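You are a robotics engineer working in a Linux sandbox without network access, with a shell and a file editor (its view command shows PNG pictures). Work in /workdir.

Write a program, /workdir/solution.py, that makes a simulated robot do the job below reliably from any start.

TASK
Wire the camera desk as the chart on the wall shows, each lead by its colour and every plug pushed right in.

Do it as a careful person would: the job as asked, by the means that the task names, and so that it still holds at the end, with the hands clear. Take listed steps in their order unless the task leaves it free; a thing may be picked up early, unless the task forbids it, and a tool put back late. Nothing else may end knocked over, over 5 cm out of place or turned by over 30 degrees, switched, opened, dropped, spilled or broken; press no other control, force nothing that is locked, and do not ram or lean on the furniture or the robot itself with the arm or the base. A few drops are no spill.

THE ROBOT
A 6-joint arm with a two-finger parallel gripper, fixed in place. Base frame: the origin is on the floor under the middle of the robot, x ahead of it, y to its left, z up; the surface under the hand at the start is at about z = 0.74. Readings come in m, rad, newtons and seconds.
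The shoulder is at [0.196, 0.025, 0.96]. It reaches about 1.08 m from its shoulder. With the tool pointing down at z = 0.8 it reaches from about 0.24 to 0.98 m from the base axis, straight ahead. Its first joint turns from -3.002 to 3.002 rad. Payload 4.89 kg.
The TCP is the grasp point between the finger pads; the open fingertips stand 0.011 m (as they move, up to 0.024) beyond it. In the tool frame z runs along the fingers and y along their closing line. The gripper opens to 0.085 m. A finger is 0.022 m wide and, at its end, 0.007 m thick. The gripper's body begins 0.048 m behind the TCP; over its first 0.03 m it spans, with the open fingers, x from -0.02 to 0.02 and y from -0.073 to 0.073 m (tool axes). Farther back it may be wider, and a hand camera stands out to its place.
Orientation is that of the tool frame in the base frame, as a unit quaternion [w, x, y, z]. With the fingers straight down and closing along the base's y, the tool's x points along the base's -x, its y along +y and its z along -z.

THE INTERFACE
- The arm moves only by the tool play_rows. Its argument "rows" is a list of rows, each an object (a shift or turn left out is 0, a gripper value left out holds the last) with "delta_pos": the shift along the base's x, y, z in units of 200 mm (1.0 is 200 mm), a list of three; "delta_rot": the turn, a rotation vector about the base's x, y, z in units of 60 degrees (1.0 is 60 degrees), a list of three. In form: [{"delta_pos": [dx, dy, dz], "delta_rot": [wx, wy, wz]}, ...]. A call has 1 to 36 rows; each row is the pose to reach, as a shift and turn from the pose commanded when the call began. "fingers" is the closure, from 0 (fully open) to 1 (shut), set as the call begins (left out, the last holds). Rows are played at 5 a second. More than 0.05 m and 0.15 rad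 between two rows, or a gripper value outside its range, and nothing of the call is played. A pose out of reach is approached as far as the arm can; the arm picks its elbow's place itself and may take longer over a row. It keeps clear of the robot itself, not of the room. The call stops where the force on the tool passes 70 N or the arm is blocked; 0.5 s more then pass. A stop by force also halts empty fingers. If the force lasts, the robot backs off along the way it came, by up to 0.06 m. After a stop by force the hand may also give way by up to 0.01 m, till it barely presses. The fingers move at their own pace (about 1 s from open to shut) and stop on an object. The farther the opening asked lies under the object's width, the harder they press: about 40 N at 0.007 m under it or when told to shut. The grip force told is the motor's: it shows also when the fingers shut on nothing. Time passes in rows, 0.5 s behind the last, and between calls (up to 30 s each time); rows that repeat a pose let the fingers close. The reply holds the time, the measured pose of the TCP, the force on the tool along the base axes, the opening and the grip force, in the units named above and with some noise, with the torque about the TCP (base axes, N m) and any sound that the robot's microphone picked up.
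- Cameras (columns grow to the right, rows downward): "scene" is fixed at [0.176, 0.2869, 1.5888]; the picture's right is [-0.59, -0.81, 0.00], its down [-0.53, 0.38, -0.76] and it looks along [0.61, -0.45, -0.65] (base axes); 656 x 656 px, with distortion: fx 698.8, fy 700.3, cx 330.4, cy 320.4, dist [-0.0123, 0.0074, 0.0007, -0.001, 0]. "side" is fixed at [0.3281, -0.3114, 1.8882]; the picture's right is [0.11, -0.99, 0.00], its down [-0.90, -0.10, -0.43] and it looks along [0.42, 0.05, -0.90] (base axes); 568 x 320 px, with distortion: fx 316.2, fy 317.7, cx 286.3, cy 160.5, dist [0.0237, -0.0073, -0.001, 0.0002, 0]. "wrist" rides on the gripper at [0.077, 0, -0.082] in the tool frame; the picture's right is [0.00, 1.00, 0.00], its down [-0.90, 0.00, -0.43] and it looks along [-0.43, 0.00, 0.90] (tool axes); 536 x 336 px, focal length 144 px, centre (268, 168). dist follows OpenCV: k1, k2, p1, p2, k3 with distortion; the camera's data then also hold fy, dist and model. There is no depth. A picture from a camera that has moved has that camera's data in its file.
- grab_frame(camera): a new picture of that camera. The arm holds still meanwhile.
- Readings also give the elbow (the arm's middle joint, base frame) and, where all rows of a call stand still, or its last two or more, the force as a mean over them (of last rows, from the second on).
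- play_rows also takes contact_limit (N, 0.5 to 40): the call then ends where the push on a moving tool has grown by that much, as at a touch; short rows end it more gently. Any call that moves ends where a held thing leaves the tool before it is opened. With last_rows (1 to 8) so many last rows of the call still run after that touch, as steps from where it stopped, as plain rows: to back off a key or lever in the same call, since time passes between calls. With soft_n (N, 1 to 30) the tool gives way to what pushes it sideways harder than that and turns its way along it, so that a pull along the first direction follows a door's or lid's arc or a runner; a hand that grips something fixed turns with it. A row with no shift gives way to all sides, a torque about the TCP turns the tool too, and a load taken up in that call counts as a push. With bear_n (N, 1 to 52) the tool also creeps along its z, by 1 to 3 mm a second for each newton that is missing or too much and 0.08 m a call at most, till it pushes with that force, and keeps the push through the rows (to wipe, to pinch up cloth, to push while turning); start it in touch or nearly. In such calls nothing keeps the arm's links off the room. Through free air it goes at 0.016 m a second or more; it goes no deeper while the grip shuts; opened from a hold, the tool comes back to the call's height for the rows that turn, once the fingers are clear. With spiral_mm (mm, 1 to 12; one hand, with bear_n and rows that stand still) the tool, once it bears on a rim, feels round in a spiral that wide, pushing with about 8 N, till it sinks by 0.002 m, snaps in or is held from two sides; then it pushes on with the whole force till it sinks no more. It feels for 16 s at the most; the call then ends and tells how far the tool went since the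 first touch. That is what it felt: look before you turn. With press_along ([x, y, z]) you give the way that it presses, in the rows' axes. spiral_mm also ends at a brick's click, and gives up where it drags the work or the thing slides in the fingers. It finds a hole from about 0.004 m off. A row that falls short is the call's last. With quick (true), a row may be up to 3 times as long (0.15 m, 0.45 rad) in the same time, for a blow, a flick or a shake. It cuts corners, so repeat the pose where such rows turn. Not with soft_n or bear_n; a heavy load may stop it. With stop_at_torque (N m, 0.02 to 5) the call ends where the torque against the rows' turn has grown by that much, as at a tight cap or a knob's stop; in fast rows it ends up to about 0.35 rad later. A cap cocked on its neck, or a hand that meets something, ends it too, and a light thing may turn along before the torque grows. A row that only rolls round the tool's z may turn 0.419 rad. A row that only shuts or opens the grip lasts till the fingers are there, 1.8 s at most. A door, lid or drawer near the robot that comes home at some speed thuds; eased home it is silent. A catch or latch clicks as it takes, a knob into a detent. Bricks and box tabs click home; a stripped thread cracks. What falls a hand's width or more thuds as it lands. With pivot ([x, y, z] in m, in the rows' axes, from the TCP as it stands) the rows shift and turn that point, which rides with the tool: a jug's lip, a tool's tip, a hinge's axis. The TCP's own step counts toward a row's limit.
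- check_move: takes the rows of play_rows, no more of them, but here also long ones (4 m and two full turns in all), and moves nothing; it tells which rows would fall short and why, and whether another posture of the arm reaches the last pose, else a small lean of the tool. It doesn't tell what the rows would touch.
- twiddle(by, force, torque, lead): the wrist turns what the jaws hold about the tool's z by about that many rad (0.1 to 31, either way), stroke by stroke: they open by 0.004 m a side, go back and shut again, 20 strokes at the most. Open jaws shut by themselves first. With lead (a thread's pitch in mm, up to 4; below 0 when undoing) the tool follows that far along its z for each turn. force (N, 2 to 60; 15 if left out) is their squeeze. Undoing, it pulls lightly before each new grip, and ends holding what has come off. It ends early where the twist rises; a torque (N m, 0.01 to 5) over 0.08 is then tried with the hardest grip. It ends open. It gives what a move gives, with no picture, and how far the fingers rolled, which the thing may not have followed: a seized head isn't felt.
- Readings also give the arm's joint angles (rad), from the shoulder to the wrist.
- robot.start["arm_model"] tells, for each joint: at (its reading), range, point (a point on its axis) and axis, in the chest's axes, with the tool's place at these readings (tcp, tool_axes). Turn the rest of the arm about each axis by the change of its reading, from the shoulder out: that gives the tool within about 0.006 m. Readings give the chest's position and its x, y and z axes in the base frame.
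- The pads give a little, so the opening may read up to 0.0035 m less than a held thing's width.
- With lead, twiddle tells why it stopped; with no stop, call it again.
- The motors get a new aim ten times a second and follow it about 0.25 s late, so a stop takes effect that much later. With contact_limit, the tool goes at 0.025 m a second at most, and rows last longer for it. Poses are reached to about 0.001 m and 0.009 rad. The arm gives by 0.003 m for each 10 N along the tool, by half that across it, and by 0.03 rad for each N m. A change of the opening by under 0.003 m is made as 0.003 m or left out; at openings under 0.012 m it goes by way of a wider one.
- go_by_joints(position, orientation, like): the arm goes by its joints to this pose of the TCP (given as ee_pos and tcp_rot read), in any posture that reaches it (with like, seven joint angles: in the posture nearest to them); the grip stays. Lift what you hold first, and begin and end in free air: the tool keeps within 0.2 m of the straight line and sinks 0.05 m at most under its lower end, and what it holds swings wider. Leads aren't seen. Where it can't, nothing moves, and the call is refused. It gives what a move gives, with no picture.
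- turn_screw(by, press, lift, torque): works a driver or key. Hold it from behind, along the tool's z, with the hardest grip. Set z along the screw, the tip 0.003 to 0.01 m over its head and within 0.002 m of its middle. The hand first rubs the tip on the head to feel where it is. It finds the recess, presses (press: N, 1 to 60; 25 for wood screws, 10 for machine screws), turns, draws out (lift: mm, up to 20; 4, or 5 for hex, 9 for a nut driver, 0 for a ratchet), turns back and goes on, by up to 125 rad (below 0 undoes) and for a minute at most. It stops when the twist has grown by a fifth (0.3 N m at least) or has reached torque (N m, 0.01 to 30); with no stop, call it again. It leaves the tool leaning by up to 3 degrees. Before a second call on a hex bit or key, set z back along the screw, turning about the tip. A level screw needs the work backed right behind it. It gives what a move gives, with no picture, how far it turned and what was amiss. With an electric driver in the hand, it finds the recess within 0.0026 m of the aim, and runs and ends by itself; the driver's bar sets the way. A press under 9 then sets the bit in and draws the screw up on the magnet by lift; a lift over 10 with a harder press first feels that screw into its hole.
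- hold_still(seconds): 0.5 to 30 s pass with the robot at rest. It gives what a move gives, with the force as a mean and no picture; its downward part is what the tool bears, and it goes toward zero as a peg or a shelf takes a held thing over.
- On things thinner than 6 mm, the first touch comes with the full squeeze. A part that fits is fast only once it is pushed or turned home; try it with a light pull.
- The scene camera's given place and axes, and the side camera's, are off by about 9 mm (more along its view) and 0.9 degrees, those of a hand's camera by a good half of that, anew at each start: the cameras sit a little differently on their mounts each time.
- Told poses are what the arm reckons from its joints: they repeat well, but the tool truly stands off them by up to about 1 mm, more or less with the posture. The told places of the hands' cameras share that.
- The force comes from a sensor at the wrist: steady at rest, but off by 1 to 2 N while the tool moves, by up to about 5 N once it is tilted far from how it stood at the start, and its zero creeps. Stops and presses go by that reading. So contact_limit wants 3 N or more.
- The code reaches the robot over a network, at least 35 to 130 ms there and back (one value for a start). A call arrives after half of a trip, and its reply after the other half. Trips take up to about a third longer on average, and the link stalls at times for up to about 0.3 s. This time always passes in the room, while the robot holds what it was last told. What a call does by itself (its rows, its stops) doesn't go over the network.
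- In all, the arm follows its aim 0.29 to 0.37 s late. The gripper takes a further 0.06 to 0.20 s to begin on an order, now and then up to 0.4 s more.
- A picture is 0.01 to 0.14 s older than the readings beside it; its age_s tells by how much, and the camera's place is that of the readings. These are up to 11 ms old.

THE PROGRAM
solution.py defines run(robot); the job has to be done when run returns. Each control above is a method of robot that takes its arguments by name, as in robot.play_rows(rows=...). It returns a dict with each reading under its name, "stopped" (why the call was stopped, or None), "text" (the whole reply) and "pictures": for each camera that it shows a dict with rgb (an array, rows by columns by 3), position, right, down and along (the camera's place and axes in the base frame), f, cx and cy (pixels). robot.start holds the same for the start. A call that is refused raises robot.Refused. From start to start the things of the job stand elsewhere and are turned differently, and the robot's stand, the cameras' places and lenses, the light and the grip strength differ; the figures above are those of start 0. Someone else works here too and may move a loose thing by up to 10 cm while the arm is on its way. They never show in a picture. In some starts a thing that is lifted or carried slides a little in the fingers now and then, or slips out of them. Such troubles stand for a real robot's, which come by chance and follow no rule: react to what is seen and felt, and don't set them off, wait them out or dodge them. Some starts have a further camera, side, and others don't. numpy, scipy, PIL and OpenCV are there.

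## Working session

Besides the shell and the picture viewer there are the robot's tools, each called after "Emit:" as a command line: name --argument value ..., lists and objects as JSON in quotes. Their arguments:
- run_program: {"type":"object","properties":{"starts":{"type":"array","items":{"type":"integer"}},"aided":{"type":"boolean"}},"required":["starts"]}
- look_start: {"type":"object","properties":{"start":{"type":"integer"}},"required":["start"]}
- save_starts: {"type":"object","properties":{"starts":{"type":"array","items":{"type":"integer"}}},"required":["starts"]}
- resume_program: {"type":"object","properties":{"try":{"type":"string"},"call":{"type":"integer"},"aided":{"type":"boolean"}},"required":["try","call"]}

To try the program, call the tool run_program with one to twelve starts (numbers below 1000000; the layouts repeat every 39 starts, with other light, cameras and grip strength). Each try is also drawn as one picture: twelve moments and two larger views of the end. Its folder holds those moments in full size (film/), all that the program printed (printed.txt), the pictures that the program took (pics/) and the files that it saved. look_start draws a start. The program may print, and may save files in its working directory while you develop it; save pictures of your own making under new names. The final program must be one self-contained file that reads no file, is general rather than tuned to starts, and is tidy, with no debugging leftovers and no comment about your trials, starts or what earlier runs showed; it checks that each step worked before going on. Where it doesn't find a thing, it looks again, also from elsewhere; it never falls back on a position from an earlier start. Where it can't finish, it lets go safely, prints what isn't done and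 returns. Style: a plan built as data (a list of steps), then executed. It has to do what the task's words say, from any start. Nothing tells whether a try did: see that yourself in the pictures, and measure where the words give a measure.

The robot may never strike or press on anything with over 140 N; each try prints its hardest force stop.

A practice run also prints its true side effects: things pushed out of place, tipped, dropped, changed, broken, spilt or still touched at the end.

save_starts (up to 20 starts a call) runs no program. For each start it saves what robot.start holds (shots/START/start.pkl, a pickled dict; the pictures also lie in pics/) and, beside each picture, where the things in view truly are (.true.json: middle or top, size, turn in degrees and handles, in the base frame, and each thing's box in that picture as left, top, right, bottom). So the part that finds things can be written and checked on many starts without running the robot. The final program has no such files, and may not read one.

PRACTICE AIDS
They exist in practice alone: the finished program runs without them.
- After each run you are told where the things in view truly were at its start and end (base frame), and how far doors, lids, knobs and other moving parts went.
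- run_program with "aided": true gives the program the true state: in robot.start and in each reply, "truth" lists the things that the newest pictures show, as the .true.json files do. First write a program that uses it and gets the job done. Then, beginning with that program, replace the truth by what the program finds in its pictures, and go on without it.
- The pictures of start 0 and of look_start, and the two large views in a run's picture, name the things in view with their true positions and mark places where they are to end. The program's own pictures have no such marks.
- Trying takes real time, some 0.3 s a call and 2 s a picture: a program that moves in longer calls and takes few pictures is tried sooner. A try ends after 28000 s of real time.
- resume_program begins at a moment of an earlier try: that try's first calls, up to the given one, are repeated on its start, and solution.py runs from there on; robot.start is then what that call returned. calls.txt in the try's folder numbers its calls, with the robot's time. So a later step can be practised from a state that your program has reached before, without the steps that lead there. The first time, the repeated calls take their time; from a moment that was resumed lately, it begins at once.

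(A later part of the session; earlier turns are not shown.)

Emit:
run_program --starts '[124,110,101,114,115,117,128,138,144,147]' --aided true

```text
start 124: the program ran to its end; ended at 686 s after 452 calls; force stops 0; side effects: none; picture: runs/015_start124/film.png
truly, at the start (base frame, m): red lead middle [0.51, -0.041, 0.743]; red plug middle [0.624, -0.019, 0.747], turned -98.0 degrees; red plug middle [0.613, -0.093, 0.747], turned -98.0 degrees; blue lead middle [0.612, -0.046, 0.751]; blue plug middle [0.723, -0.008, 0.747], turned -90.0 degrees; blue plug middle [0.723, -0.083, 0.747], turned -90.0 degrees; yellow lead middle [0.642, -0.217, 0.743]; yellow plug middle [0.732, -0.144, 0.747], turned -70.0 degrees; yellow plug middle [0.758, -0.215, 0.747], turned -70.0 degrees; green lead middle [0.625, -0.459, 0.743]; green plug middle [0.725, -0.404, 0.747], turned -64.0 degrees; green plug middle [0.757, -0.471, 0.747], turned -64.0 degrees; purple lead middle [0.511, -0.596, 0.743]; purple plug middle [0.598, -0.519, 0.747], turned -67.0 degrees; purple plug middle [0.627, -0.588, 0.747], turned -67.0 degrees
truly, at the end (base frame, m): red lead middle [0.671, -0.025, 0.763]; red plug middle [0.775, 0.064, 0.78], turned -90.0 degrees; red plug middle [0.775, -0.115, 0.78], turned -90.0 degrees; blue lead middle [0.667, -0.101, 0.763]; blue plug middle [0.775, -0.031, 0.78], turned -90.0 degrees; blue plug middle [0.775, -0.168, 0.78], turned -90.0 degrees; yellow lead middle [0.673, -0.315, 0.76]; yellow plug middle [0.775, -0.221, 0.78], turned -89.0 degrees; yellow plug middle [0.775, -0.41, 0.78], turned -91.0 degrees; green lead middle [0.681, -0.379, 0.761]; green plug middle [0.786, -0.273, 0.78], turned -90.0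 degrees; green plug middle [0.786, -0.505, 0.78], turned -90.0 degrees; purple lead middle [0.687, -0.463, 0.767]; purple plug middle [0.775, -0.326, 0.78], turned -89.0 degrees; purple plug middle [0.775, -0.6, 0.78], turned -90.0 degrees
blue lead, switcher CAM 2: something lay under the fingers; looking again
END {'tug': 2, 'TROUBLE': 1, 'search': 2, 'slid': 0} clock 685.8 filled 10 bad {}

start 110: the program ran to its end; ended at 833 s after 549 calls; force stops 0; side effects: none; picture: runs/015_start110/film.png
truly, at the start (base frame, m): red lead middle [0.668, 0.127, 0.743]; red plug middle [0.784, 0.137, 0.747], turned -104.0 degrees; red plug middle [0.765, 0.064, 0.747], turned -104.0 degrees; blue lead middle [0.552, -0.111, 0.743]; blue plug middle [0.661, -0.071, 0.747], turned -89.0 degrees; blue plug middle [0.663, -0.146, 0.747], turned -88.0 degrees; yellow lead middle [0.579, -0.276, 0.747]; yellow plug middle [0.683, -0.222, 0.747], turned -82.0 degrees; yellow plug middle [0.69, -0.294, 0.747], turned -81.0 degrees; green lead middle [0.606, -0.383, 0.745]; green plug middle [0.722, -0.339, 0.747], turned -88.0 degrees; green plug middle [0.729, -0.412, 0.747], turned -84.0 degrees; purple lead middle [0.599, -0.547, 0.743]; purple plug middle [0.7, -0.491, 0.747], turned -79.0 degrees; purple plug middle [0.714, -0.564, 0.747], turned -79.0 degrees
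truly, at the end (base frame, m): red lead middle [0.671, -0.025, 0.763]; red plug middle [0.775, 0.065, 0.78], turned -89.0 degrees; red plug middle [0.775, -0.115, 0.78], turned -90.0 degrees; blue lead middle [0.669, -0.099, 0.76]; blue plug middle [0.775, -0.03, 0.78], turned -89.0 degrees; blue plug middle [0.775, -0.168, 0.78], turned -90.0 degrees; yellow lead middle [0.679, -0.335, 0.764]; yellow plug middle [0.775, -0.221, 0.78], turned -89.0 degrees; yellow plug middle [0.775, -0.41, 0.78], turned -90.0 degrees; green lead middle [0.685, -0.384, 0.773]; green plug middle [0.786, -0.505, 0.78], turned -91.0 degrees; green plug middle [0.786, -0.273, 0.78], turned -90.0 degrees; purple lead middle [0.69, -0.468, 0.76]; purple plug middle [0.775, -0.325, 0.78], turned -89.0 degrees; purple plug middle [0.775, -0.6, 0.78], turned -91.0 degrees
yellow lead, MONITOR in: something lay under the fingers; looking again
END {'tug': 6, 'TROUBLE': 1, 'search': 0, 'slid': 0} clock 832.6 filled 10 bad {}

start 101: the program ran to its end; ended at 650 s after 449 calls; force stops 0; side effects: none; picture: runs/015_start101/film.png
truly, at the start (base frame, m): red lead middle [0.591, 0.028, 0.743]; red plug middle [0.692, 0.085, 0.747], turned -79.0 degrees; red plug middle [0.705, 0.011, 0.747], turned -79.0 degrees; blue lead middle [0.619, -0.175, 0.743]; blue plug middle [0.691, -0.085, 0.747], turned -58.0 degrees; blue plug middle [0.731, -0.148, 0.747], turned -58.0 degrees; yellow lead middle [0.609, -0.201, 0.746]; yellow plug middle [0.726, -0.235, 0.748], turned -122.0 degrees; yellow plug middle [0.679, -0.282, 0.747], turned -117.0 degrees; green lead middle [0.621, -0.425, 0.743]; green plug middle [0.739, -0.382, 0.747], turned -87.0 degrees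; green plug middle [0.743, -0.456, 0.747], turned -87.0 degrees; purple lead middle [0.636, -0.55, 0.743]; purple plug middle [0.751, -0.536, 0.747], turned -102.0 degrees; purple plug middle [0.736, -0.609, 0.747], turned -102.0 degrees
truly, at the end (base frame, m): red lead middle [0.721, -0.024, 0.763]; red plug middle [0.825, 0.065, 0.78], turned -90.0 degrees; red plug middle [0.825, -0.115, 0.78], turned -90.0 degrees; blue lead middle [0.719, -0.1, 0.76]; blue plug middle [0.825, -0.03, 0.78], turned -90.0 degrees; blue plug middle [0.825, -0.168, 0.78], turned -90.0 degrees; yellow lead middle [0.723, -0.315, 0.759]; yellow plug middle [0.825, -0.22, 0.78], turned -89.0 degrees; yellow plug middle [0.825, -0.41, 0.78], turned -90.0 degrees; green lead middle [0.729, -0.389, 0.763]; green plug middle [0.836, -0.273, 0.78], turned -90.0 degrees; green plug middle [0.836, -0.505, 0.78], turned -90.0 degrees; purple lead middle [0.737, -0.463, 0.767]; purple plug middle [0.825, -0.325, 0.78], turned -89.0 degrees; purple plug middle [0.825, -0.6, 0.78], turned -90.0 degrees
END {'tug': 4, 'TROUBLE': 0, 'search': 0, 'slid': 0} clock 650.4 filled 10 bad {}

start 114: the program ran to its end; ended at 495 s after 328 calls; force stops 0; side effects: none; picture: runs/015_start114/film.png
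truly, at the start (base frame, m): red lead middle [0.619, 0.03, 0.743]; red plug middle [0.723, 0.079, 0.747], turned -83.0 degrees; red plug middle [0.733, 0.005, 0.747], turned -84.0 degrees; blue lead middle [0.633, -0.098, 0.743]; blue plug middle [0.748, -0.118, 0.747], turned -118.0 degrees; blue plug middle [0.712, -0.183, 0.747], turned -119.0 degrees; yellow lead middle [0.607, -0.337, 0.744]; yellow plug middle [0.704, -0.267, 0.747], turned -73.0 degrees; yellow plug middle [0.715, -0.335, 0.747], turned -67.0 degrees; green lead middle [0.606, -0.448, 0.745]; green plug middle [0.712, -0.413, 0.747], turned -94.0 degrees; green plug middle [0.737, -0.47, 0.747], turned -84.0 degrees; purple lead middle [0.62, -0.614, 0.743]; purple plug middle [0.735, -0.62, 0.747], turned -112.0 degrees; purple plug middle [0.708, -0.69, 0.747], turned -111.0 degrees
truly, at the end (base frame, m): red lead middle [0.671, -0.074, 0.763]; red plug middle [0.775, 0.014, 0.78], turned -89.0 degrees; red plug middle [0.775, -0.165, 0.78], turned -91.0 degrees; blue lead middle [0.669, -0.15, 0.76]; blue plug middle [0.775, -0.08, 0.78], turned -90.0 degrees; blue plug middle [0.775, -0.218, 0.78], turned -90.0 degrees; yellow lead middle [0.673, -0.365, 0.759]; yellow plug middle [0.775, -0.27, 0.78], turned -90.0 degrees; yellow plug middle [0.775, -0.46, 0.78], turned -91.0 degrees; green lead middle [0.679, -0.439, 0.764]; green plug middle [0.786, -0.323, 0.78], turned -90.0 degrees; green plug middle [0.786, -0.555, 0.78], turned -90.0 degrees; purple lead middle [0.687, -0.513, 0.767]; purple plug middle [0.775, -0.376, 0.78], turned -89.0 degrees; purple plug middle [0.775, -0.65, 0.78], turned -91.0 degrees
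END {'tug': 0, 'TROUBLE': 0, 'search': 0, 'slid': 0} clock 494.6 filled 10 bad {}

start 115: the program ran to its end; ended at 719 s after 487 calls; force stops 0; side effects: none; picture: runs/015_start115/film.png
truly, at the start (base frame, m): red lead middle [0.581, 0.041, 0.743]; red plug middle [0.691, 0.077, 0.747], turned -91.0 degrees; red plug middle [0.689, 0.002, 0.747], turned -91.0 degrees; blue lead middle [0.573, -0.092, 0.743]; blue plug middle [0.686, -0.07, 0.747], turned -98.0 degrees; blue plug middle [0.676, -0.144, 0.747], turned -98.0 degrees; yellow lead middle [0.538, -0.343, 0.743]; yellow plug middle [0.625, -0.267, 0.747], turned -68.0 degrees; yellow plug middle [0.654, -0.336, 0.747], turned -68.0 degrees; green lead middle [0.565, -0.461, 0.743]; green plug middle [0.689, -0.44, 0.747], turned -97.0 degrees; green plug middle [0.679, -0.514, 0.747], turned -98.0 degrees; purple lead middle [0.552, -0.649, 0.743]; purple plug middle [0.645, -0.579, 0.747], turned -72.0 degrees; purple plug middle [0.668, -0.651, 0.747], turned -72.0 degrees
truly, at the end (base frame, m): red lead middle [0.621, -0.075, 0.763]; red plug middle [0.725, 0.015, 0.78], turned -89.0 degrees; red plug middle [0.725, -0.165, 0.78], turned -90.0 degrees; blue lead middle [0.619, -0.149, 0.76]; blue plug middle [0.725, -0.08, 0.781], turned -90.0 degrees; blue plug middle [0.725, -0.217, 0.78], turned -90.0 degrees; yellow lead middle [0.623, -0.365, 0.759]; yellow plug middle [0.725, -0.271, 0.78], turned -89.0 degrees; yellow plug middle [0.725, -0.46, 0.78], turned -91.0 degrees; green lead middle [0.63, -0.439, 0.759]; green plug middle [0.736, -0.323, 0.78], turned -90.0 degrees; green plug middle [0.736, -0.555, 0.78], turned -90.0 degrees; purple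 lead middle [0.637, -0.513, 0.766]; purple plug middle [0.725, -0.375, 0.78], turned -89.0 degrees; purple plug middle [0.725, -0.65, 0.78], turned -91.0 degrees
END {'tug': 3, 'TROUBLE': 0, 'search': 2, 'slid': 0} clock 718.9 filled 10 bad {}

start 117: the program ran to its end; ended at 735 s after 489 calls; force stops 0; side effects: none; picture: runs/015_start117/film.png
truly, at the start (base frame, m): red lead middle [0.597, -0.013, 0.743]; red plug middle [0.705, 0.028, 0.747], turned -88.0 degrees; red plug middle [0.708, -0.047, 0.747], turned -88.0 degrees; blue lead middle [0.627, -0.17, 0.743]; blue plug middle [0.737, -0.133, 0.747], turned -90.0 degrees; blue plug middle [0.736, -0.208, 0.747], turned -90.0 degrees; yellow lead middle [0.617, -0.328, 0.743]; yellow plug middle [0.717, -0.27, 0.747], turned -79.0 degrees; yellow plug middle [0.732, -0.343, 0.747], turned -79.0 degrees; green lead middle [0.665, -0.376, 0.748]; green plug middle [0.788, -0.41, 0.747], turned -123.0 degrees; green plug middle [0.748, -0.473, 0.747], turned -123.0 degrees; purple lead middle [0.671, -0.574, 0.743]; purple plug middle [0.781, -0.539, 0.747], turned -91.0 degrees; purple plug middle [0.779, -0.614, 0.747], turned -91.0 degrees
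truly, at the end (base frame, m): red lead middle [0.721, -0.075, 0.763]; red plug middle [0.825, 0.015, 0.78], turned -90.0 degrees; red plug middle [0.825, -0.165, 0.78], turned -90.0 degrees; blue lead middle [0.719, -0.149, 0.76]; blue plug middle [0.825, -0.08, 0.78], turned -89.0 degrees; blue plug middle [0.825, -0.218, 0.78], turned -90.0 degrees; yellow lead middle [0.723, -0.365, 0.759]; yellow plug middle [0.825, -0.27, 0.78], turned -89.0 degrees; yellow plug middle [0.825, -0.46, 0.78], turned -90.0 degrees; green lead middle [0.727, -0.439, 0.764]; green plug middle [0.836, -0.323, 0.78], turned -90.0 degrees; green plug middle [0.836, -0.555, 0.78], turned -90.0 degrees; purple lead middle [0.737, -0.513, 0.767]; purple plug middle [0.825, -0.375, 0.78], turned -89.0 degrees; purple plug middle [0.825, -0.65, 0.78], turned -91.0 degrees
END {'tug': 5, 'TROUBLE': 0, 'search': 0, 'slid': 0} clock 734.5 filled 10 bad {'RECORDER in': (np.float64(-1.3), -1)}

start 128: the program ran to its end; ended at 557 s after 358 calls; force stops 0; side effects: none; picture: runs/015_start128/film.png
truly, at the start (base frame, m): red lead middle [0.675, -0.007, 0.743]; red plug middle [0.79, 0.012, 0.747], turned -99.0 degrees; red plug middle [0.778, -0.062, 0.747], turned -99.0 degrees; blue lead middle [0.694, -0.148, 0.743]; blue plug middle [0.809, -0.145, 0.747], turned -108.0 degrees; blue plug middle [0.787, -0.217, 0.747], turned -108.0 degrees; yellow lead middle [0.658, -0.388, 0.745]; yellow plug middle [0.744, -0.31, 0.747], turned -68.0 degrees; yellow plug middle [0.773, -0.379, 0.747], turned -66.0 degrees; green lead middle [0.657, -0.428, 0.745]; green plug middle [0.785, -0.483, 0.747], turned -126.0 degrees; green plug middle [0.72, -0.511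, 0.747], turned -117.0 degrees; purple lead middle [0.575, -0.594, 0.743]; purple plug middle [0.685, -0.559, 0.747], turned -91.0 degrees; purple plug middle [0.684, -0.634, 0.747], turned -91.0 degrees
truly, at the end (base frame, m): red lead middle [0.721, -0.075, 0.763]; red plug middle [0.825, 0.015, 0.78], turned -89.0 degrees; red plug middle [0.825, -0.165, 0.78], turned -90.0 degrees; blue lead middle [0.719, -0.15, 0.761]; blue plug middle [0.825, -0.081, 0.781], turned -89.0 degrees; blue plug middle [0.825, -0.218, 0.78], turned -90.0 degrees; yellow lead middle [0.723, -0.365, 0.76]; yellow plug middle [0.825, -0.27, 0.78], turned -89.0 degrees; yellow plug middle [0.825, -0.46, 0.78], turned -91.0 degrees; green lead middle [0.73, -0.439, 0.76]; green plug middle [0.836, -0.323, 0.78], turned -90.0 degrees; green plug middle [0.836, -0.555, 0.78], turned -90.0 degrees; purple lead middle [0.737, -0.512, 0.767]; purple plug middle [0.825, -0.375, 0.78], turned -90.0 degrees; purple plug middle [0.825, -0.65, 0.78], turned -90.0 degrees
END {'tug': 1, 'TROUBLE': 0, 'search': 0, 'slid': 1} clock 557.3 filled 10 bad {}

start 138: the program ran to its end; ended at 811 s after 525 calls; force stops 0; side effects: none; picture: runs/015_start138/film.png
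truly, at the start (base frame, m): red lead middle [0.596, -0.042, 0.743]; red plug middle [0.71, -0.021, 0.747], turned -98.0 degrees; red plug middle [0.699, -0.095, 0.747], turned -98.0 degrees; blue lead middle [0.625, -0.213, 0.743]; blue plug middle [0.737, -0.2, 0.747], turned -101.0 degrees; blue plug middle [0.727, -0.274, 0.747], turned -103.0 degrees; yellow lead middle [0.606, -0.354, 0.743]; yellow plug middle [0.724, -0.335, 0.747], turned -96.0 degrees; yellow plug middle [0.704, -0.407, 0.747], turned -99.0 degrees; green lead middle [0.546, -0.55, 0.744]; green plug middle [0.638, -0.464, 0.747], turned -64.0 degrees; green plug middle [0.671, -0.532, 0.747], turned -64.0 degrees; purple lead middle [0.564, -0.621, 0.745]; purple plug middle [0.68, -0.63, 0.747], turned -114.0 degrees; purple plug middle [0.649, -0.699, 0.747], turned -114.0 degrees
truly, at the end (base frame, m): red lead middle [0.671, -0.126, 0.763]; red plug middle [0.775, -0.035, 0.78], turned -89.0 degrees; red plug middle [0.775, -0.215, 0.78], turned -90.0 degrees; blue lead middle [0.669, -0.199, 0.76]; blue plug middle [0.775, -0.13, 0.78], turned -90.0 degrees; blue plug middle [0.775, -0.268, 0.78], turned -90.0 degrees; yellow lead middle [0.673, -0.414, 0.759]; yellow plug middle [0.775, -0.321, 0.78], turned -89.0 degrees; yellow plug middle [0.775, -0.51, 0.78], turned -91.0 degrees; green lead middle [0.679, -0.491, 0.761]; green plug middle [0.786, -0.373, 0.78], turned -89.0 degrees; green plug middle [0.786, -0.605, 0.78], turned -91.0 degrees; purple lead middle [0.687, -0.563, 0.765]; purple plug middle [0.775, -0.426, 0.78], turned -89.0 degrees; purple plug middle [0.775, -0.7, 0.78], turned -90.0 degrees
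END {'tug': 5, 'TROUBLE': 0, 'search': 2, 'slid': 0} clock 810.5 filled 10 bad {}

start 144: the program ran to its end; ended at 548 s after 358 calls; force stops 0; side effects: none; picture: runs/015_start144/film.png
truly, at the start (base frame, m): red lead middle [0.677, -0.03, 0.743]; red plug middle [0.754, 0.05, 0.747], turned -65.0 degrees; red plug middle [0.799, -0.015, 0.747], turned -68.0 degrees; blue lead middle [0.684, -0.06, 0.746]; blue plug middle [0.794, -0.071, 0.748], turned -114.0 degrees; blue plug middle [0.777, -0.128, 0.747], turned -108.0 degrees; yellow lead middle [0.617, -0.311, 0.743]; yellow plug middle [0.731, -0.288, 0.747], turned -97.0 degrees; yellow plug middle [0.722, -0.362, 0.747], turned -97.0 degrees; green lead middle [0.64, -0.499, 0.743]; green plug middle [0.754, -0.446, 0.747], turned -83.0 degrees; green plug middle [0.764, -0.52, 0.747], turned -83.0 degrees; purple lead middle [0.609, -0.663, 0.743]; purple plug middle [0.704, -0.596, 0.747], turned -74.0 degrees; purple plug middle [0.725, -0.668, 0.747], turned -74.0 degrees
truly, at the end (base frame, m): red lead middle [0.721, -0.075, 0.763]; red plug middle [0.825, 0.014, 0.78], turned -89.0 degrees; red plug middle [0.825, -0.165, 0.78], turned -90.0 degrees; blue lead middle [0.719, -0.149, 0.76]; blue plug middle [0.825, -0.08, 0.78], turned -90.0 degrees; blue plug middle [0.825, -0.218, 0.78], turned -91.0 degrees; yellow lead middle [0.723, -0.365, 0.76]; yellow plug middle [0.825, -0.27, 0.78], turned -90.0 degrees; yellow plug middle [0.825, -0.46, 0.78], turned -91.0 degrees; green lead middle [0.729, -0.439, 0.763]; green plug middle [0.836, -0.323, 0.78], turned -90.0 degrees; green plug middle [0.836, -0.555, 0.78], turned -90.0 degrees; purple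 lead middle [0.737, -0.513, 0.767]; purple plug middle [0.825, -0.376, 0.78], turned -89.0 degrees; purple plug middle [0.825, -0.65, 0.78], turned -91.0 degrees
END {'tug': 1, 'TROUBLE': 0, 'search': 0, 'slid': 0} clock 547.6 filled 10 bad {}

start 147: the program ran to its end; ended at 631 s after 429 calls; force stops 0; side effects: none; picture: runs/015_start147/film.png
truly, at the start (base frame, m): red lead middle [0.487, -0.091, 0.743]; red plug middle [0.597, -0.055, 0.747], turned -91.0 degrees; red plug middle [0.596, -0.13, 0.747], turned -91.0 degrees; blue lead middle [0.58, -0.242, 0.743]; blue plug middle [0.684, -0.19, 0.747], turned -83.0 degrees; blue plug middle [0.694, -0.264, 0.747], turned -83.0 degrees; yellow lead middle [0.532, -0.341, 0.745]; yellow plug middle [0.641, -0.334, 0.748], turned -105.0 degrees; yellow plug middle [0.637, -0.394, 0.747], turned -100.0 degrees; green lead middle [0.556, -0.446, 0.743]; green plug middle [0.685, -0.47, 0.747], turned -130.0 degrees; green plug middle [0.637, -0.527, 0.747], turned -130.0 degrees; purple lead middle [0.6, -0.643, 0.743]; purple plug middle [0.715, -0.645, 0.747], turned -110.0 degrees; purple plug middle [0.69, -0.715, 0.747], turned -110.0 degrees
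truly, at the end (base frame, m): red lead middle [0.621, -0.125, 0.763]; red plug middle [0.725, -0.035, 0.78], turned -89.0 degrees; red plug middle [0.725, -0.215, 0.78], turned -90.0 degrees; blue lead middle [0.619, -0.199, 0.76]; blue plug middle [0.725, -0.13, 0.78], turned -90.0 degrees; blue plug middle [0.725, -0.267, 0.78], turned -90.0 degrees; yellow lead middle [0.623, -0.415, 0.76]; yellow plug middle [0.725, -0.32, 0.78], turned -89.0 degrees; yellow plug middle [0.725, -0.51, 0.78], turned -91.0 degrees; green lead middle [0.631, -0.498, 0.76]; green plug middle [0.736, -0.373, 0.78], turned -90.0 degrees; green plug middle [0.736, -0.605, 0.78], turned -90.0 degrees; purple lead middle [0.636, -0.563, 0.767]; purple plug middle [0.725, -0.426, 0.78], turned -88.0 degrees; purple plug middle [0.725, -0.7, 0.78], turned -91.0 degrees
END {'tug': 3, 'TROUBLE': 0, 'search': 0, 'slid': 0} clock 630.6 filled 10 bad {}
```

```bash
cd /workdir; ls; ls dev; wc -l dev/p*.py dev/dbg.py solution.py; cat dev/build.sh; grep -n "DEBUG" dev/p*.py
```

```text
__pycache__
dev
pics
runs
shots
solution.py
start0
R.pkl
a.png
b.png
b1.png
b2.png
b3.png
b4.png
ba0.pkl
ba0.py
build.sh
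c.png
cases.pkl
dbg.py
desks.py
geo.py
hand.pkl
keys0.py
lib.py
log.sh
looks.py
m0.png
m12.png
m18.png
m24.png
m30.png
m36.png
m6.png
mont.py
mont2.py
n0.png
n1.png
n2.png
p1_base.py
p2_survey.py
p3_leads.py
p4_arm.py
p5_old.py
p5_plan.py
p6_job.py
p6_job_v1.py
t1.py
t10.py
t11.py
t12.py
t13.py
t14.py
t15.py
t16.py
t17.py
t18.py
t19.py
t2.py
t20.py
t21.py
t22.py
t23.py
t24.py
t25.py
t26.py
t27.py
t28.py
t29.py
t2b.py
t3.py
t30.py
t31.py
t32.py
t33.py
t4.py
t5.py
t6.py
t7.py
t8.py
t9.py
units39.pkl
x1.py
x2.py
   232 dev/p1_base.py
    83 dev/p2_survey.py
   278 dev/p3_leads.py
   113 dev/p4_arm.py
   238 dev/p5_old.py
   252 dev/p5_plan.py
   490 dev/p6_job.py
   283 dev/p6_job_v1.py
    65 dev/dbg.py
  1513 solution.py
  3547 total
cd /workdir/dev; cat p1_base.py p2_survey.py p3_leads.py p4_arm.py p5_plan.py dbg.py p6_job.py > ../solution.py; python3 -m pyflakes ../solution.py 2>/dev/null; python3 -m py_compile ../solution.py
dev/p2_survey.py:80:    DEBUG('fit', mount=mount, units=units, places=places, nominal=nominal, counts=counts, sightings=sightings)
dev/p3_leads.py:218:            DEBUG('plug', colour=colour, at=self.units.into(plug.origin), fit=fit, stub=(np.round(boots, 2), [round(float(f), 2) for _, f in fits]))
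dev/p3_leads.py:276:    DEBUG('chart', gaps=list(gaps), columns=np.ptp(columns), strengths=[round(float(s), 2) for s in strengths])
dev/p4_arm.py:77:        DEBUG('play', arm=self, goal=poses[-1], options=options)
dev/p4_arm.py:112:        DEBUG('look', arm=self, reply=reply)
dev/p6_job.py:75:        DEBUG('desk', desk=desk)
dev/p6_job.py:94:        DEBUG('at port', colour=colour, port=port, plug=plug, fit=fit, touching=touching, job=self)
dev/p6_job.py:168:        DEBUG('hover', shift=plug.into(seen.origin), fit=fit)
dev/p6_job.py:210:        DEBUG('in hand', colour=colour, arm=self.arm, held=held, seen=tool.relate(seen), fit=fit)
dev/p6_job.py:243:            DEBUG('search', depth=depth, sideways=sideways, upward=upward)
dev/p6_job.py:249:        DEBUG('pushed', depth=depth, snapped=snapped, offset=self.units.axes.T @ (arm.tool.origin - home.origin))
dev/p6_job.py:273:                DEBUG('slid', by=slid.origin, pitch=float(np.degrees(slid.pitch)))
dev/p6_job.py:293:        DEBUG('grasp', colour=colour, port='RESEAT ' + port, plug=plug, grip=grip, job=self)
dev/p6_job.py:301:            DEBUG('pushed', depth=depth, snapped=snapped, offset=self.units.axes.T @ (arm.tool.origin - home.origin))
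dev/p6_job.py:316:        DEBUG('tug', colour=colour, ahead=len(coming) > 0, spot=self.units.into(tug.spot), width=tug.width, shift=self.units.axes.T @ (tug.end.tool.origin - tug.grip.tool.origin))
dev/p6_job.py:365:                DEBUG('rack', job=self)
dev/p6_job.py:387:                DEBUG('grasp', colour=colour, port=port, plug=plug, grip=grip, job=self)
dev/p6_job.py:410:                DEBUG('TROUBLE', what=str(trouble))
dev/p6_job.py:438:                    DEBUG('TROUBLE', what=str(trouble))
dev/p6_job.py:462:    DEBUG('plan', cost=float(_), order=' '.join(job.colour_of(p)[0].upper() + str(job.wiring[job.colour_of(p)].index(p) + 1) for p in order))
dev/p6_job.py:490:    DEBUG('end', job=job)
dev/p6_job_v1.py:52:        DEBUG('rack', job=self)
dev/p6_job_v1.py:64:        DEBUG('desk', desk=desk)
dev/p6_job_v1.py:112:        DEBUG('hover', shift=plug.into(seen.origin), fit=fit)
dev/p6_job_v1.py:144:        DEBUG('in hand', colour=colour, arm=self.arm, held=held, seen=tool.relate(seen), fit=fit)
dev/p6_job_v1.py:176:        DEBUG('pushed', depth=depth, snapped=snapped, offset=self.units.axes.T @ (arm.tool.origin - home.origin))
dev/p6_job_v1.py:217:        DEBUG('tug', spot=self.units.into(tug.spot), width=tug.width, shift=self.units.axes.T @ (tug.end.tool.origin - tug.grip.tool.origin))
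dev/p6_job_v1.py:245:                    DEBUG('grasp', colour=colour, port=port, plug=plug, grip=grip, job=self)
dev/p6_job_v1.py:257:                DEBUG('TROUBLE', what=str(trouble))
dev/p6_job_v1.py:276:            DEBUG('postponed', colour=colour, by=covered.colour)
dev/p6_job_v1.py:283:    DEBUG('end', job=job)
```

```bash
cd /workdir; cat dev/p1_base.py dev/p2_survey.py
```

```text
"""Wire the camera desk as the wall chart shows."""
from dataclasses import dataclass
from functools import cache
from itertools import product

import cv2
import numpy as np
from scipy.ndimage import gaussian_filter
from scipy.optimize import least_squares
from scipy.spatial import cKDTree
from scipy.spatial.transform import Rotation

DESK_Z = 0.74
UP = np.array([0.0, 0.0, 1.0])

# The row of units, in its own frame: the origin is on the desk under the switcher's middle port,
# x runs into the front panels and y to the left.
KEYS_Z = 0.094
PORT_Z = 0.040
# name: (y, width and height of the opening)
PORTS = {
    "OVERHEAD out": (0.285, 0.015, 0.0055),
    "HOB CAM out": (0.190, 0.015, 0.0055),
    "switcher CAM 1": (0.105, 0.015, 0.0055),
    "switcher CAM 2": (0.0525, 0.015, 0.0055),
    "switcher MONITOR": (0.0, 0.015, 0.0055),
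    "switcher MIC": (-0.0525, 0.0066, 0.0066),
    "switcher RECORD": (-0.105, 0.013, 0.0055),
    "MONITOR in": (-0.190, 0.015, 0.0055),
    "COOK MIC out": (-0.285, 0.0066, 0.0066),
    "RECORDER in": (-0.380, 0.013, 0.0055),
}
# The ports that the chart's rows join, from top to bottom; each row's colour is read off the chart.
CHART_ROWS = [("OVERHEAD out", "switcher CAM 1"), ("HOB CAM out", "switcher CAM 2"), ("switcher MONITOR", "MONITOR in"),
              ("switcher MIC", "COOK MIC out"), ("switcher RECORD", "RECORDER in")]

# The colours of the leads as the cameras see them, in their order round the colour wheel.
COLOURS = {"red": (190, 65, 58), "yellow": (210, 170, 45), "green": (66, 122, 66),
           "blue": (60, 100, 170), "purple": (108, 68, 125)}


@dataclass(frozen=True)
class Kind:
    """A kind of plug: the size of its coloured body and the length of its metal nose."""
    length: float
    width: float
    nose: float
    round: bool


FLAT, JACK = Kind(0.0315, 0.021, 0.009, False), Kind(0.0315, 0.014, 0.030, True)
KINDS = {"red": FLAT, "yellow": FLAT, "green": JACK, "blue": FLAT, "purple": FLAT}
THICK, ROUNDING = 0.014, 0.002
BOOT, BOOT_RADIUS, CABLE, CABLE_RADIUS = 0.012, 0.005, 0.35, 0.0025


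class Trouble(Exception):
    """A step did not work."""


class Replan(Exception):
    """The leads lie so that another order of the steps is better."""


# ---------------------------------------------------------------- geometry

def turn(vector):
    return Rotation.from_rotvec(vector).as_matrix()


def turn_z(angle):
    return turn([0.0, 0.0, angle])


def rotvec(matrix):
    return Rotation.from_matrix(matrix).as_rotvec()


def wrap(angle):
    return (angle + np.pi) % (2 * np.pi) - np.pi


def tool_axes(heading, lean):
    """Fingers down and closing across the heading, their tips swung forward by lean."""
    return turn_z(heading) @ turn([0.0, -lean, 0.0]) @ np.diag([-1.0, 1.0, -1.0])


@dataclass
class Frame:
    origin: np.ndarray
    axes: np.ndarray

    @property
    def heading(self):
        return np.arctan2(self.axes[1, 0], self.axes[0, 0])

    @property
    def pitch(self):
        return np.arcsin(self.axes[2, 0])

    @property
    def roll(self):
        return np.arcsin(self.axes[2, 1])

    def out(self, points):
        return np.asarray(points, float) @ self.axes.T + self.origin

    def into(self, points):
        return (np.asarray(points, float) - self.origin) @ self.axes

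    def carry(self, inner):
        return Frame(self.out(inner.origin), self.axes @ inner.axes)

    def relate(self, other):
        return Frame(self.into(other.origin), self.axes.T @ other.axes)

    def inverse(self):
        return Frame(self.into(np.zeros(3)), self.axes.T)

    def shifted(self, shift):
        return Frame(self.origin + shift, self.axes)


class View:
    """A picture and its camera; mount is a small correction (shift, turn) in the camera's axes."""

    def __init__(self, picture, mount=np.zeros(6)):
        self.rgb = np.ascontiguousarray(picture["rgb"])
        u, _, vt = np.linalg.svd(np.array([picture[k] for k in ("right", "down", "along")], float).T)
        self.told = Frame(np.array(picture["position"], float), u @ vt)
        self.focal = np.array([picture["f"], picture.get("fy", picture["f"])])
        self.centre = np.array([picture["cx"], picture["cy"]]) - 0.5
        self.dist = picture.get("dist")
        self.free = np.ones(self.rgb.shape[:2], np.uint8)
        self.set_mount(mount)

    def set_mount(self, mount):
        self.camera = self.told.carry(Frame(mount[:3], turn(mount[3:])))

    def project(self, points):
        local = self.camera.into(points)
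        flat = local[..., :2] / np.maximum(local[..., 2:], 1e-3)
        if self.dist is not None:
            r2 = np.minimum((flat ** 2).sum(-1, keepdims=True), 2.0)
            flat = flat * (1 + self.dist[0] * r2 + self.dist[1] * r2 ** 2)
        return flat * self.focal + self.centre

    def on_level(self, pixels, z):
        flat = (np.asarray(pixels, float) - self.centre) / self.focal
        rays = np.concatenate([flat, np.ones_like(flat[..., :1])], -1) @ self.camera.axes.T
        return self.camera.origin + rays * ((z - self.camera.origin[2]) / rays[..., 2:])

    def sample(self, points, image=None, mode=cv2.INTER_LINEAR):
        """The image at a 2-D grid of points, and where they are in sight."""
        pixels = np.clip(self.project(points), -99, 9999).astype(np.float32)
        values = cv2.remap(self.rgb if image is None else image, pixels, None, mode)
        return values, cv2.remap(self.free, pixels, None, cv2.INTER_NEAREST) > 0


def level_grid(xs, ys, z):
    x, y = np.meshgrid(xs, ys, indexing="ij")
    return np.stack([x, y, np.full_like(x, z)], -1)


# ---------------------------------------------------------------- finding the units

def key_pad_pattern(heading, step):
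    """The switcher's top with its two rows of keys, and the part of the square that it covers."""
    span = np.arange(-0.14, 0.1401, step / 3)[: 3 * (int(0.28 / step) // 2 * 2 - 1)]
    span = span - span.mean()
    local = level_grid(span, span, 0.0) @ turn_z(heading)
    x, y = local[..., 0], local[..., 1]
    keys = (abs(x) < 0.03) & (abs(y) < 0.12) & (abs(x % 0.03 - 0.015) < 0.011) & (abs(y % 0.03 - 0.015) < 0.011)
    pattern = np.where(keys[..., None], 1.0, 0.15) * np.ones(3)
    pattern[keys & (x > 0) & (y > 0.09)] = (0.45, 0.85, 0.45)
    pattern[keys & (x < 0) & (abs(y - 0.075) < 0.015)] = (0.95, 0.35, 0.3)
    cover = (x > -0.045) & (x < 0.075) & (abs(y) < 0.132)
    size = (len(span) // 3,) * 2
    pattern = cv2.resize(pattern.astype(np.float32), size, interpolation=cv2.INTER_AREA)
    return cv2.GaussianBlur(pattern, (0, 0), 0.003 / step), cover[1::3, 1::3].astype(np.float32)


def match_key_pad(view, middle, reach, headings, step):
    span = np.arange(-reach - 0.14, reach + 0.14, step)
    grid = level_grid(middle[0] + span, middle[1] + span, DESK_Z + KEYS_Z)
    top = view.sample(grid)[0].astype(np.float32).mean(2)
    best = (-1.0, None)
    for heading in headings:
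        pattern, cover = key_pad_pattern(heading, step)
        pattern = pattern.mean(2)
        pattern = (pattern - pattern[cover > 0].mean()) * cover
        product, total, squares = (cv2.matchTemplate(a, b, cv2.TM_CCORR)
                                   for a, b in ((top, pattern), (top, cover), (top * top, cover)))
        spread = np.maximum(squares - total ** 2 / cover.sum(), 100 * cover.sum())
        score = product / np.sqrt(spread * (pattern ** 2).sum())
        i, j = np.unravel_index(score.argmax(), score.shape)
        if score[i, j] > best[0]:
            half = len(cover) // 2
            best = (score[i, j], Frame(grid[i + half, j + half], turn_z(heading)))
    return best


def find_units(view):
    """The frame of the row of units from the switcher's keys, and how well they match (0 to 1)."""
    _, pad = match_key_pad(view, (0.0, 0.0), 1.15, np.radians(np.arange(0, 360, 6)), 0.006)
    facing = pad.heading if pad.axes[:, 0] @ pad.origin > 0 else pad.heading + np.pi
    score, pad = match_key_pad(view, pad.origin, 0.03, facing + np.radians(np.arange(-7, 7.1, 0.5)), 0.002)
    return Frame(pad.out([-0.047, 0.0, -KEYS_Z]), pad.axes), score


# ---------------------------------------------------------------- the hand

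FINGER, TIP, OPEN = 0.022, 0.0237, 0.085
CAMERA_BOX = np.array([[x, y, z] for x in (0.05, 0.1) for y in (-0.045, 0.045) for z in (-0.13, -0.072)])
MOST_TURN = np.radians(120)


def tip_length(gap):
    """How far the fingertips stand beyond the TCP at an opening."""
    return min(np.sqrt(0.0572 ** 2 - (gap / 2 - 0.0049) ** 2) - 0.032, TIP)


def hand_parts(gap):
    """The corners of convex pieces that make up the hand, in the tool's frame."""
    tip, inner = tip_length(gap), gap / 2
    pad = [(0.011, inner, tip), (0.011, inner + 0.007, tip), (0.007, inner + 0.013, tip - 0.018),
           (0.011, inner, tip - 0.038), (0.011, inner + 0.014, tip - 0.038)]
    knuckle = [(0.0135, inner + 0.014, tip - 0.036), (0.0135, inner + 0.034, tip - 0.050),
               (0.0195, inner + 0.002, tip - 0.044), (0.0195, 0.008, -0.075), (0.0195, 0.068, -0.072)]
    palm = [(0.030, 0.040, -0.085), (0.022, 0.030, -0.050), (0.030, -0.040, -0.085), (0.022, -0.030, -0.050)]
    pieces = [np.array(piece) * [1, side, 1] for piece in (pad, knuckle) for side in (1, -1)] + [np.array(palm)]
    return [np.r_[piece, piece * [-1, 1, 1]] for piece in pieces]


def port_pattern(width, height, step):
    """A port's plate with its rimmed opening, as it looks on the panel."""
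    fine = step / 5
    y = (np.arange(5 * 81) - 202) * fine
    z = (np.arange(5 * 57) - 142) * fine
    y, z = np.meshgrid(abs(y), abs(z))
    outside = np.hypot(y, z) - width / 2 if width == height else np.maximum(y - width / 2, z - height / 2)
    shade = np.where((y < 0.016) & (z < 0.012), 1.35, 1.0)
    shade[outside < 0.0008] = 1.75
    shade[outside < 0] = 0.75
    return cv2.resize(shade.astype(np.float32), (81, 57), interpolation=cv2.INTER_AREA)


def peak_offset(low, middle, high):
    return 0.5 * (low - high) / min(low - 2 * middle + high, -1e-9)


def match_port(view, units, name, place, search):
    """The pixel at which a port lies, looked for within search (m) of its place, or None."""
    step = 0.0005
    margin = int(search / step)
    y, z = np.meshgrid(-step * np.arange(-40 - margin, 41 + margin), -step * np.arange(-28 - margin, 29 + margin))
    grid = units.out(place + np.stack([np.zeros_like(y), y, z], -1))
    probes = view.project(units.out(place + [[0, 0, 0], [0, 0.001, 0], [0, 0, 0.001]]))
    scales = np.linalg.svd((probes[1:] - probes[0]).T, compute_uv=False)
    patch, seen = view.sample(grid, view.rgb.mean(2, dtype=np.float32), cv2.INTER_CUBIC)
    if scales[1] < 0.45 or not seen[margin:-margin, margin:-margin].all():
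        return None
    blur = np.clip(0.6 / np.linalg.norm(probes[1:] - probes[0], axis=1) / 0.5, 0.5, 4)
    pattern = cv2.GaussianBlur(port_pattern(*PORTS[name][1:], step), (0, 0), blur[0], sigmaY=blur[1])
    patch, pattern = (image - cv2.GaussianBlur(image, (0, 0), 8) for image in (np.minimum(patch, 1.8 * np.median(patch)), pattern))
    score = cv2.matchTemplate(patch, pattern, cv2.TM_CCOEFF_NORMED)
    i, j = np.unravel_index(score.argmax(), score.shape)
    if score[i, j] < 0.6 or min(i, j) == 0 or max(i, j) == 2 * margin:
        return None
    shift = np.array([0, j + peak_offset(*score[i, j - 1:j + 2]) - margin, i + peak_offset(*score[i - 1:i + 2, j]) - margin])
    return view.project(units.out(place - step * shift))


def fit_ports(views, rough):
    """Fit the hand camera's mount, the frame of the units and each port's place to several views."""
    names = list(PORTS)
    nominal = np.array([[0.0, PORTS[name][0], PORT_Z] for name in names])
    spread = np.r_[0.006, 0.006, 0.009, [0.012] * 3, 0.02, 0.02, 0.004, 0.03, np.tile([0.0003, 0.0005, 0.0003], len(names))]

    def unpack(x):
        x = x * spread
        for view in views:
            view.set_mount(x[:6])
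        return x[:6], rough.carry(Frame(x[6:9], turn_z(x[9]))), nominal + x[10:].reshape(-1, 3)

    def errors(x):
        _, units, places = unpack(x)
        points = units.out(places)
        misses = [(view.project(points[found]) - pixels).ravel() / noise for view, found, pixels in sightings]
        return np.concatenate([np.sign(m) * np.sqrt(4 * np.log1p(m * m / 4)) for m in misses] + [x])

    def sighted(x, search):
        _, units, places = unpack(x)
        for view in views:
            pixels = [match_port(view, units, name, place, search) for name, place in zip(names, places)]
            found = [k for k, pixel in enumerate(pixels) if pixel is not None]
            if found:
                yield view, found, np.array([pixels[k] for k in found])

    # The rough frame is least sure in depth, so several depths are tried first.
    guesses = [np.eye(len(spread))[6] * depth / spread[6] for depth in (0.0, -0.015, 0.015, -0.03, 0.03)]
    x = max(guesses, key=lambda guess: sum(len(found) for _, found, _ in sighted(guess, 0.022)))
    for search, noise in ((0.022, 2.0), (0.008, 0.5), (0.003, 0.15), (0.002, 0.15)):
        sightings = list(sighted(x, search))
        if len(sightings) < 5:
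            raise Trouble("too few ports in sight")
        x = least_squares(errors, x, max_nfev=30).x
    mount, units, places = unpack(x)
    counts = np.zeros(len(names), int)
    for view, found, pixels in sightings:
        counts[found] += np.linalg.norm(view.project(units.out(places[found])) - pixels, axis=1) < 0.6
    DEBUG('fit', mount=mount, units=units, places=places, nominal=nominal, counts=counts, sightings=sightings)
    if counts.min() < 2:
        raise Trouble(f"the port {names[counts.argmin()]} was not seen")
    return mount, units, dict(zip(names, units.out(places)))
```

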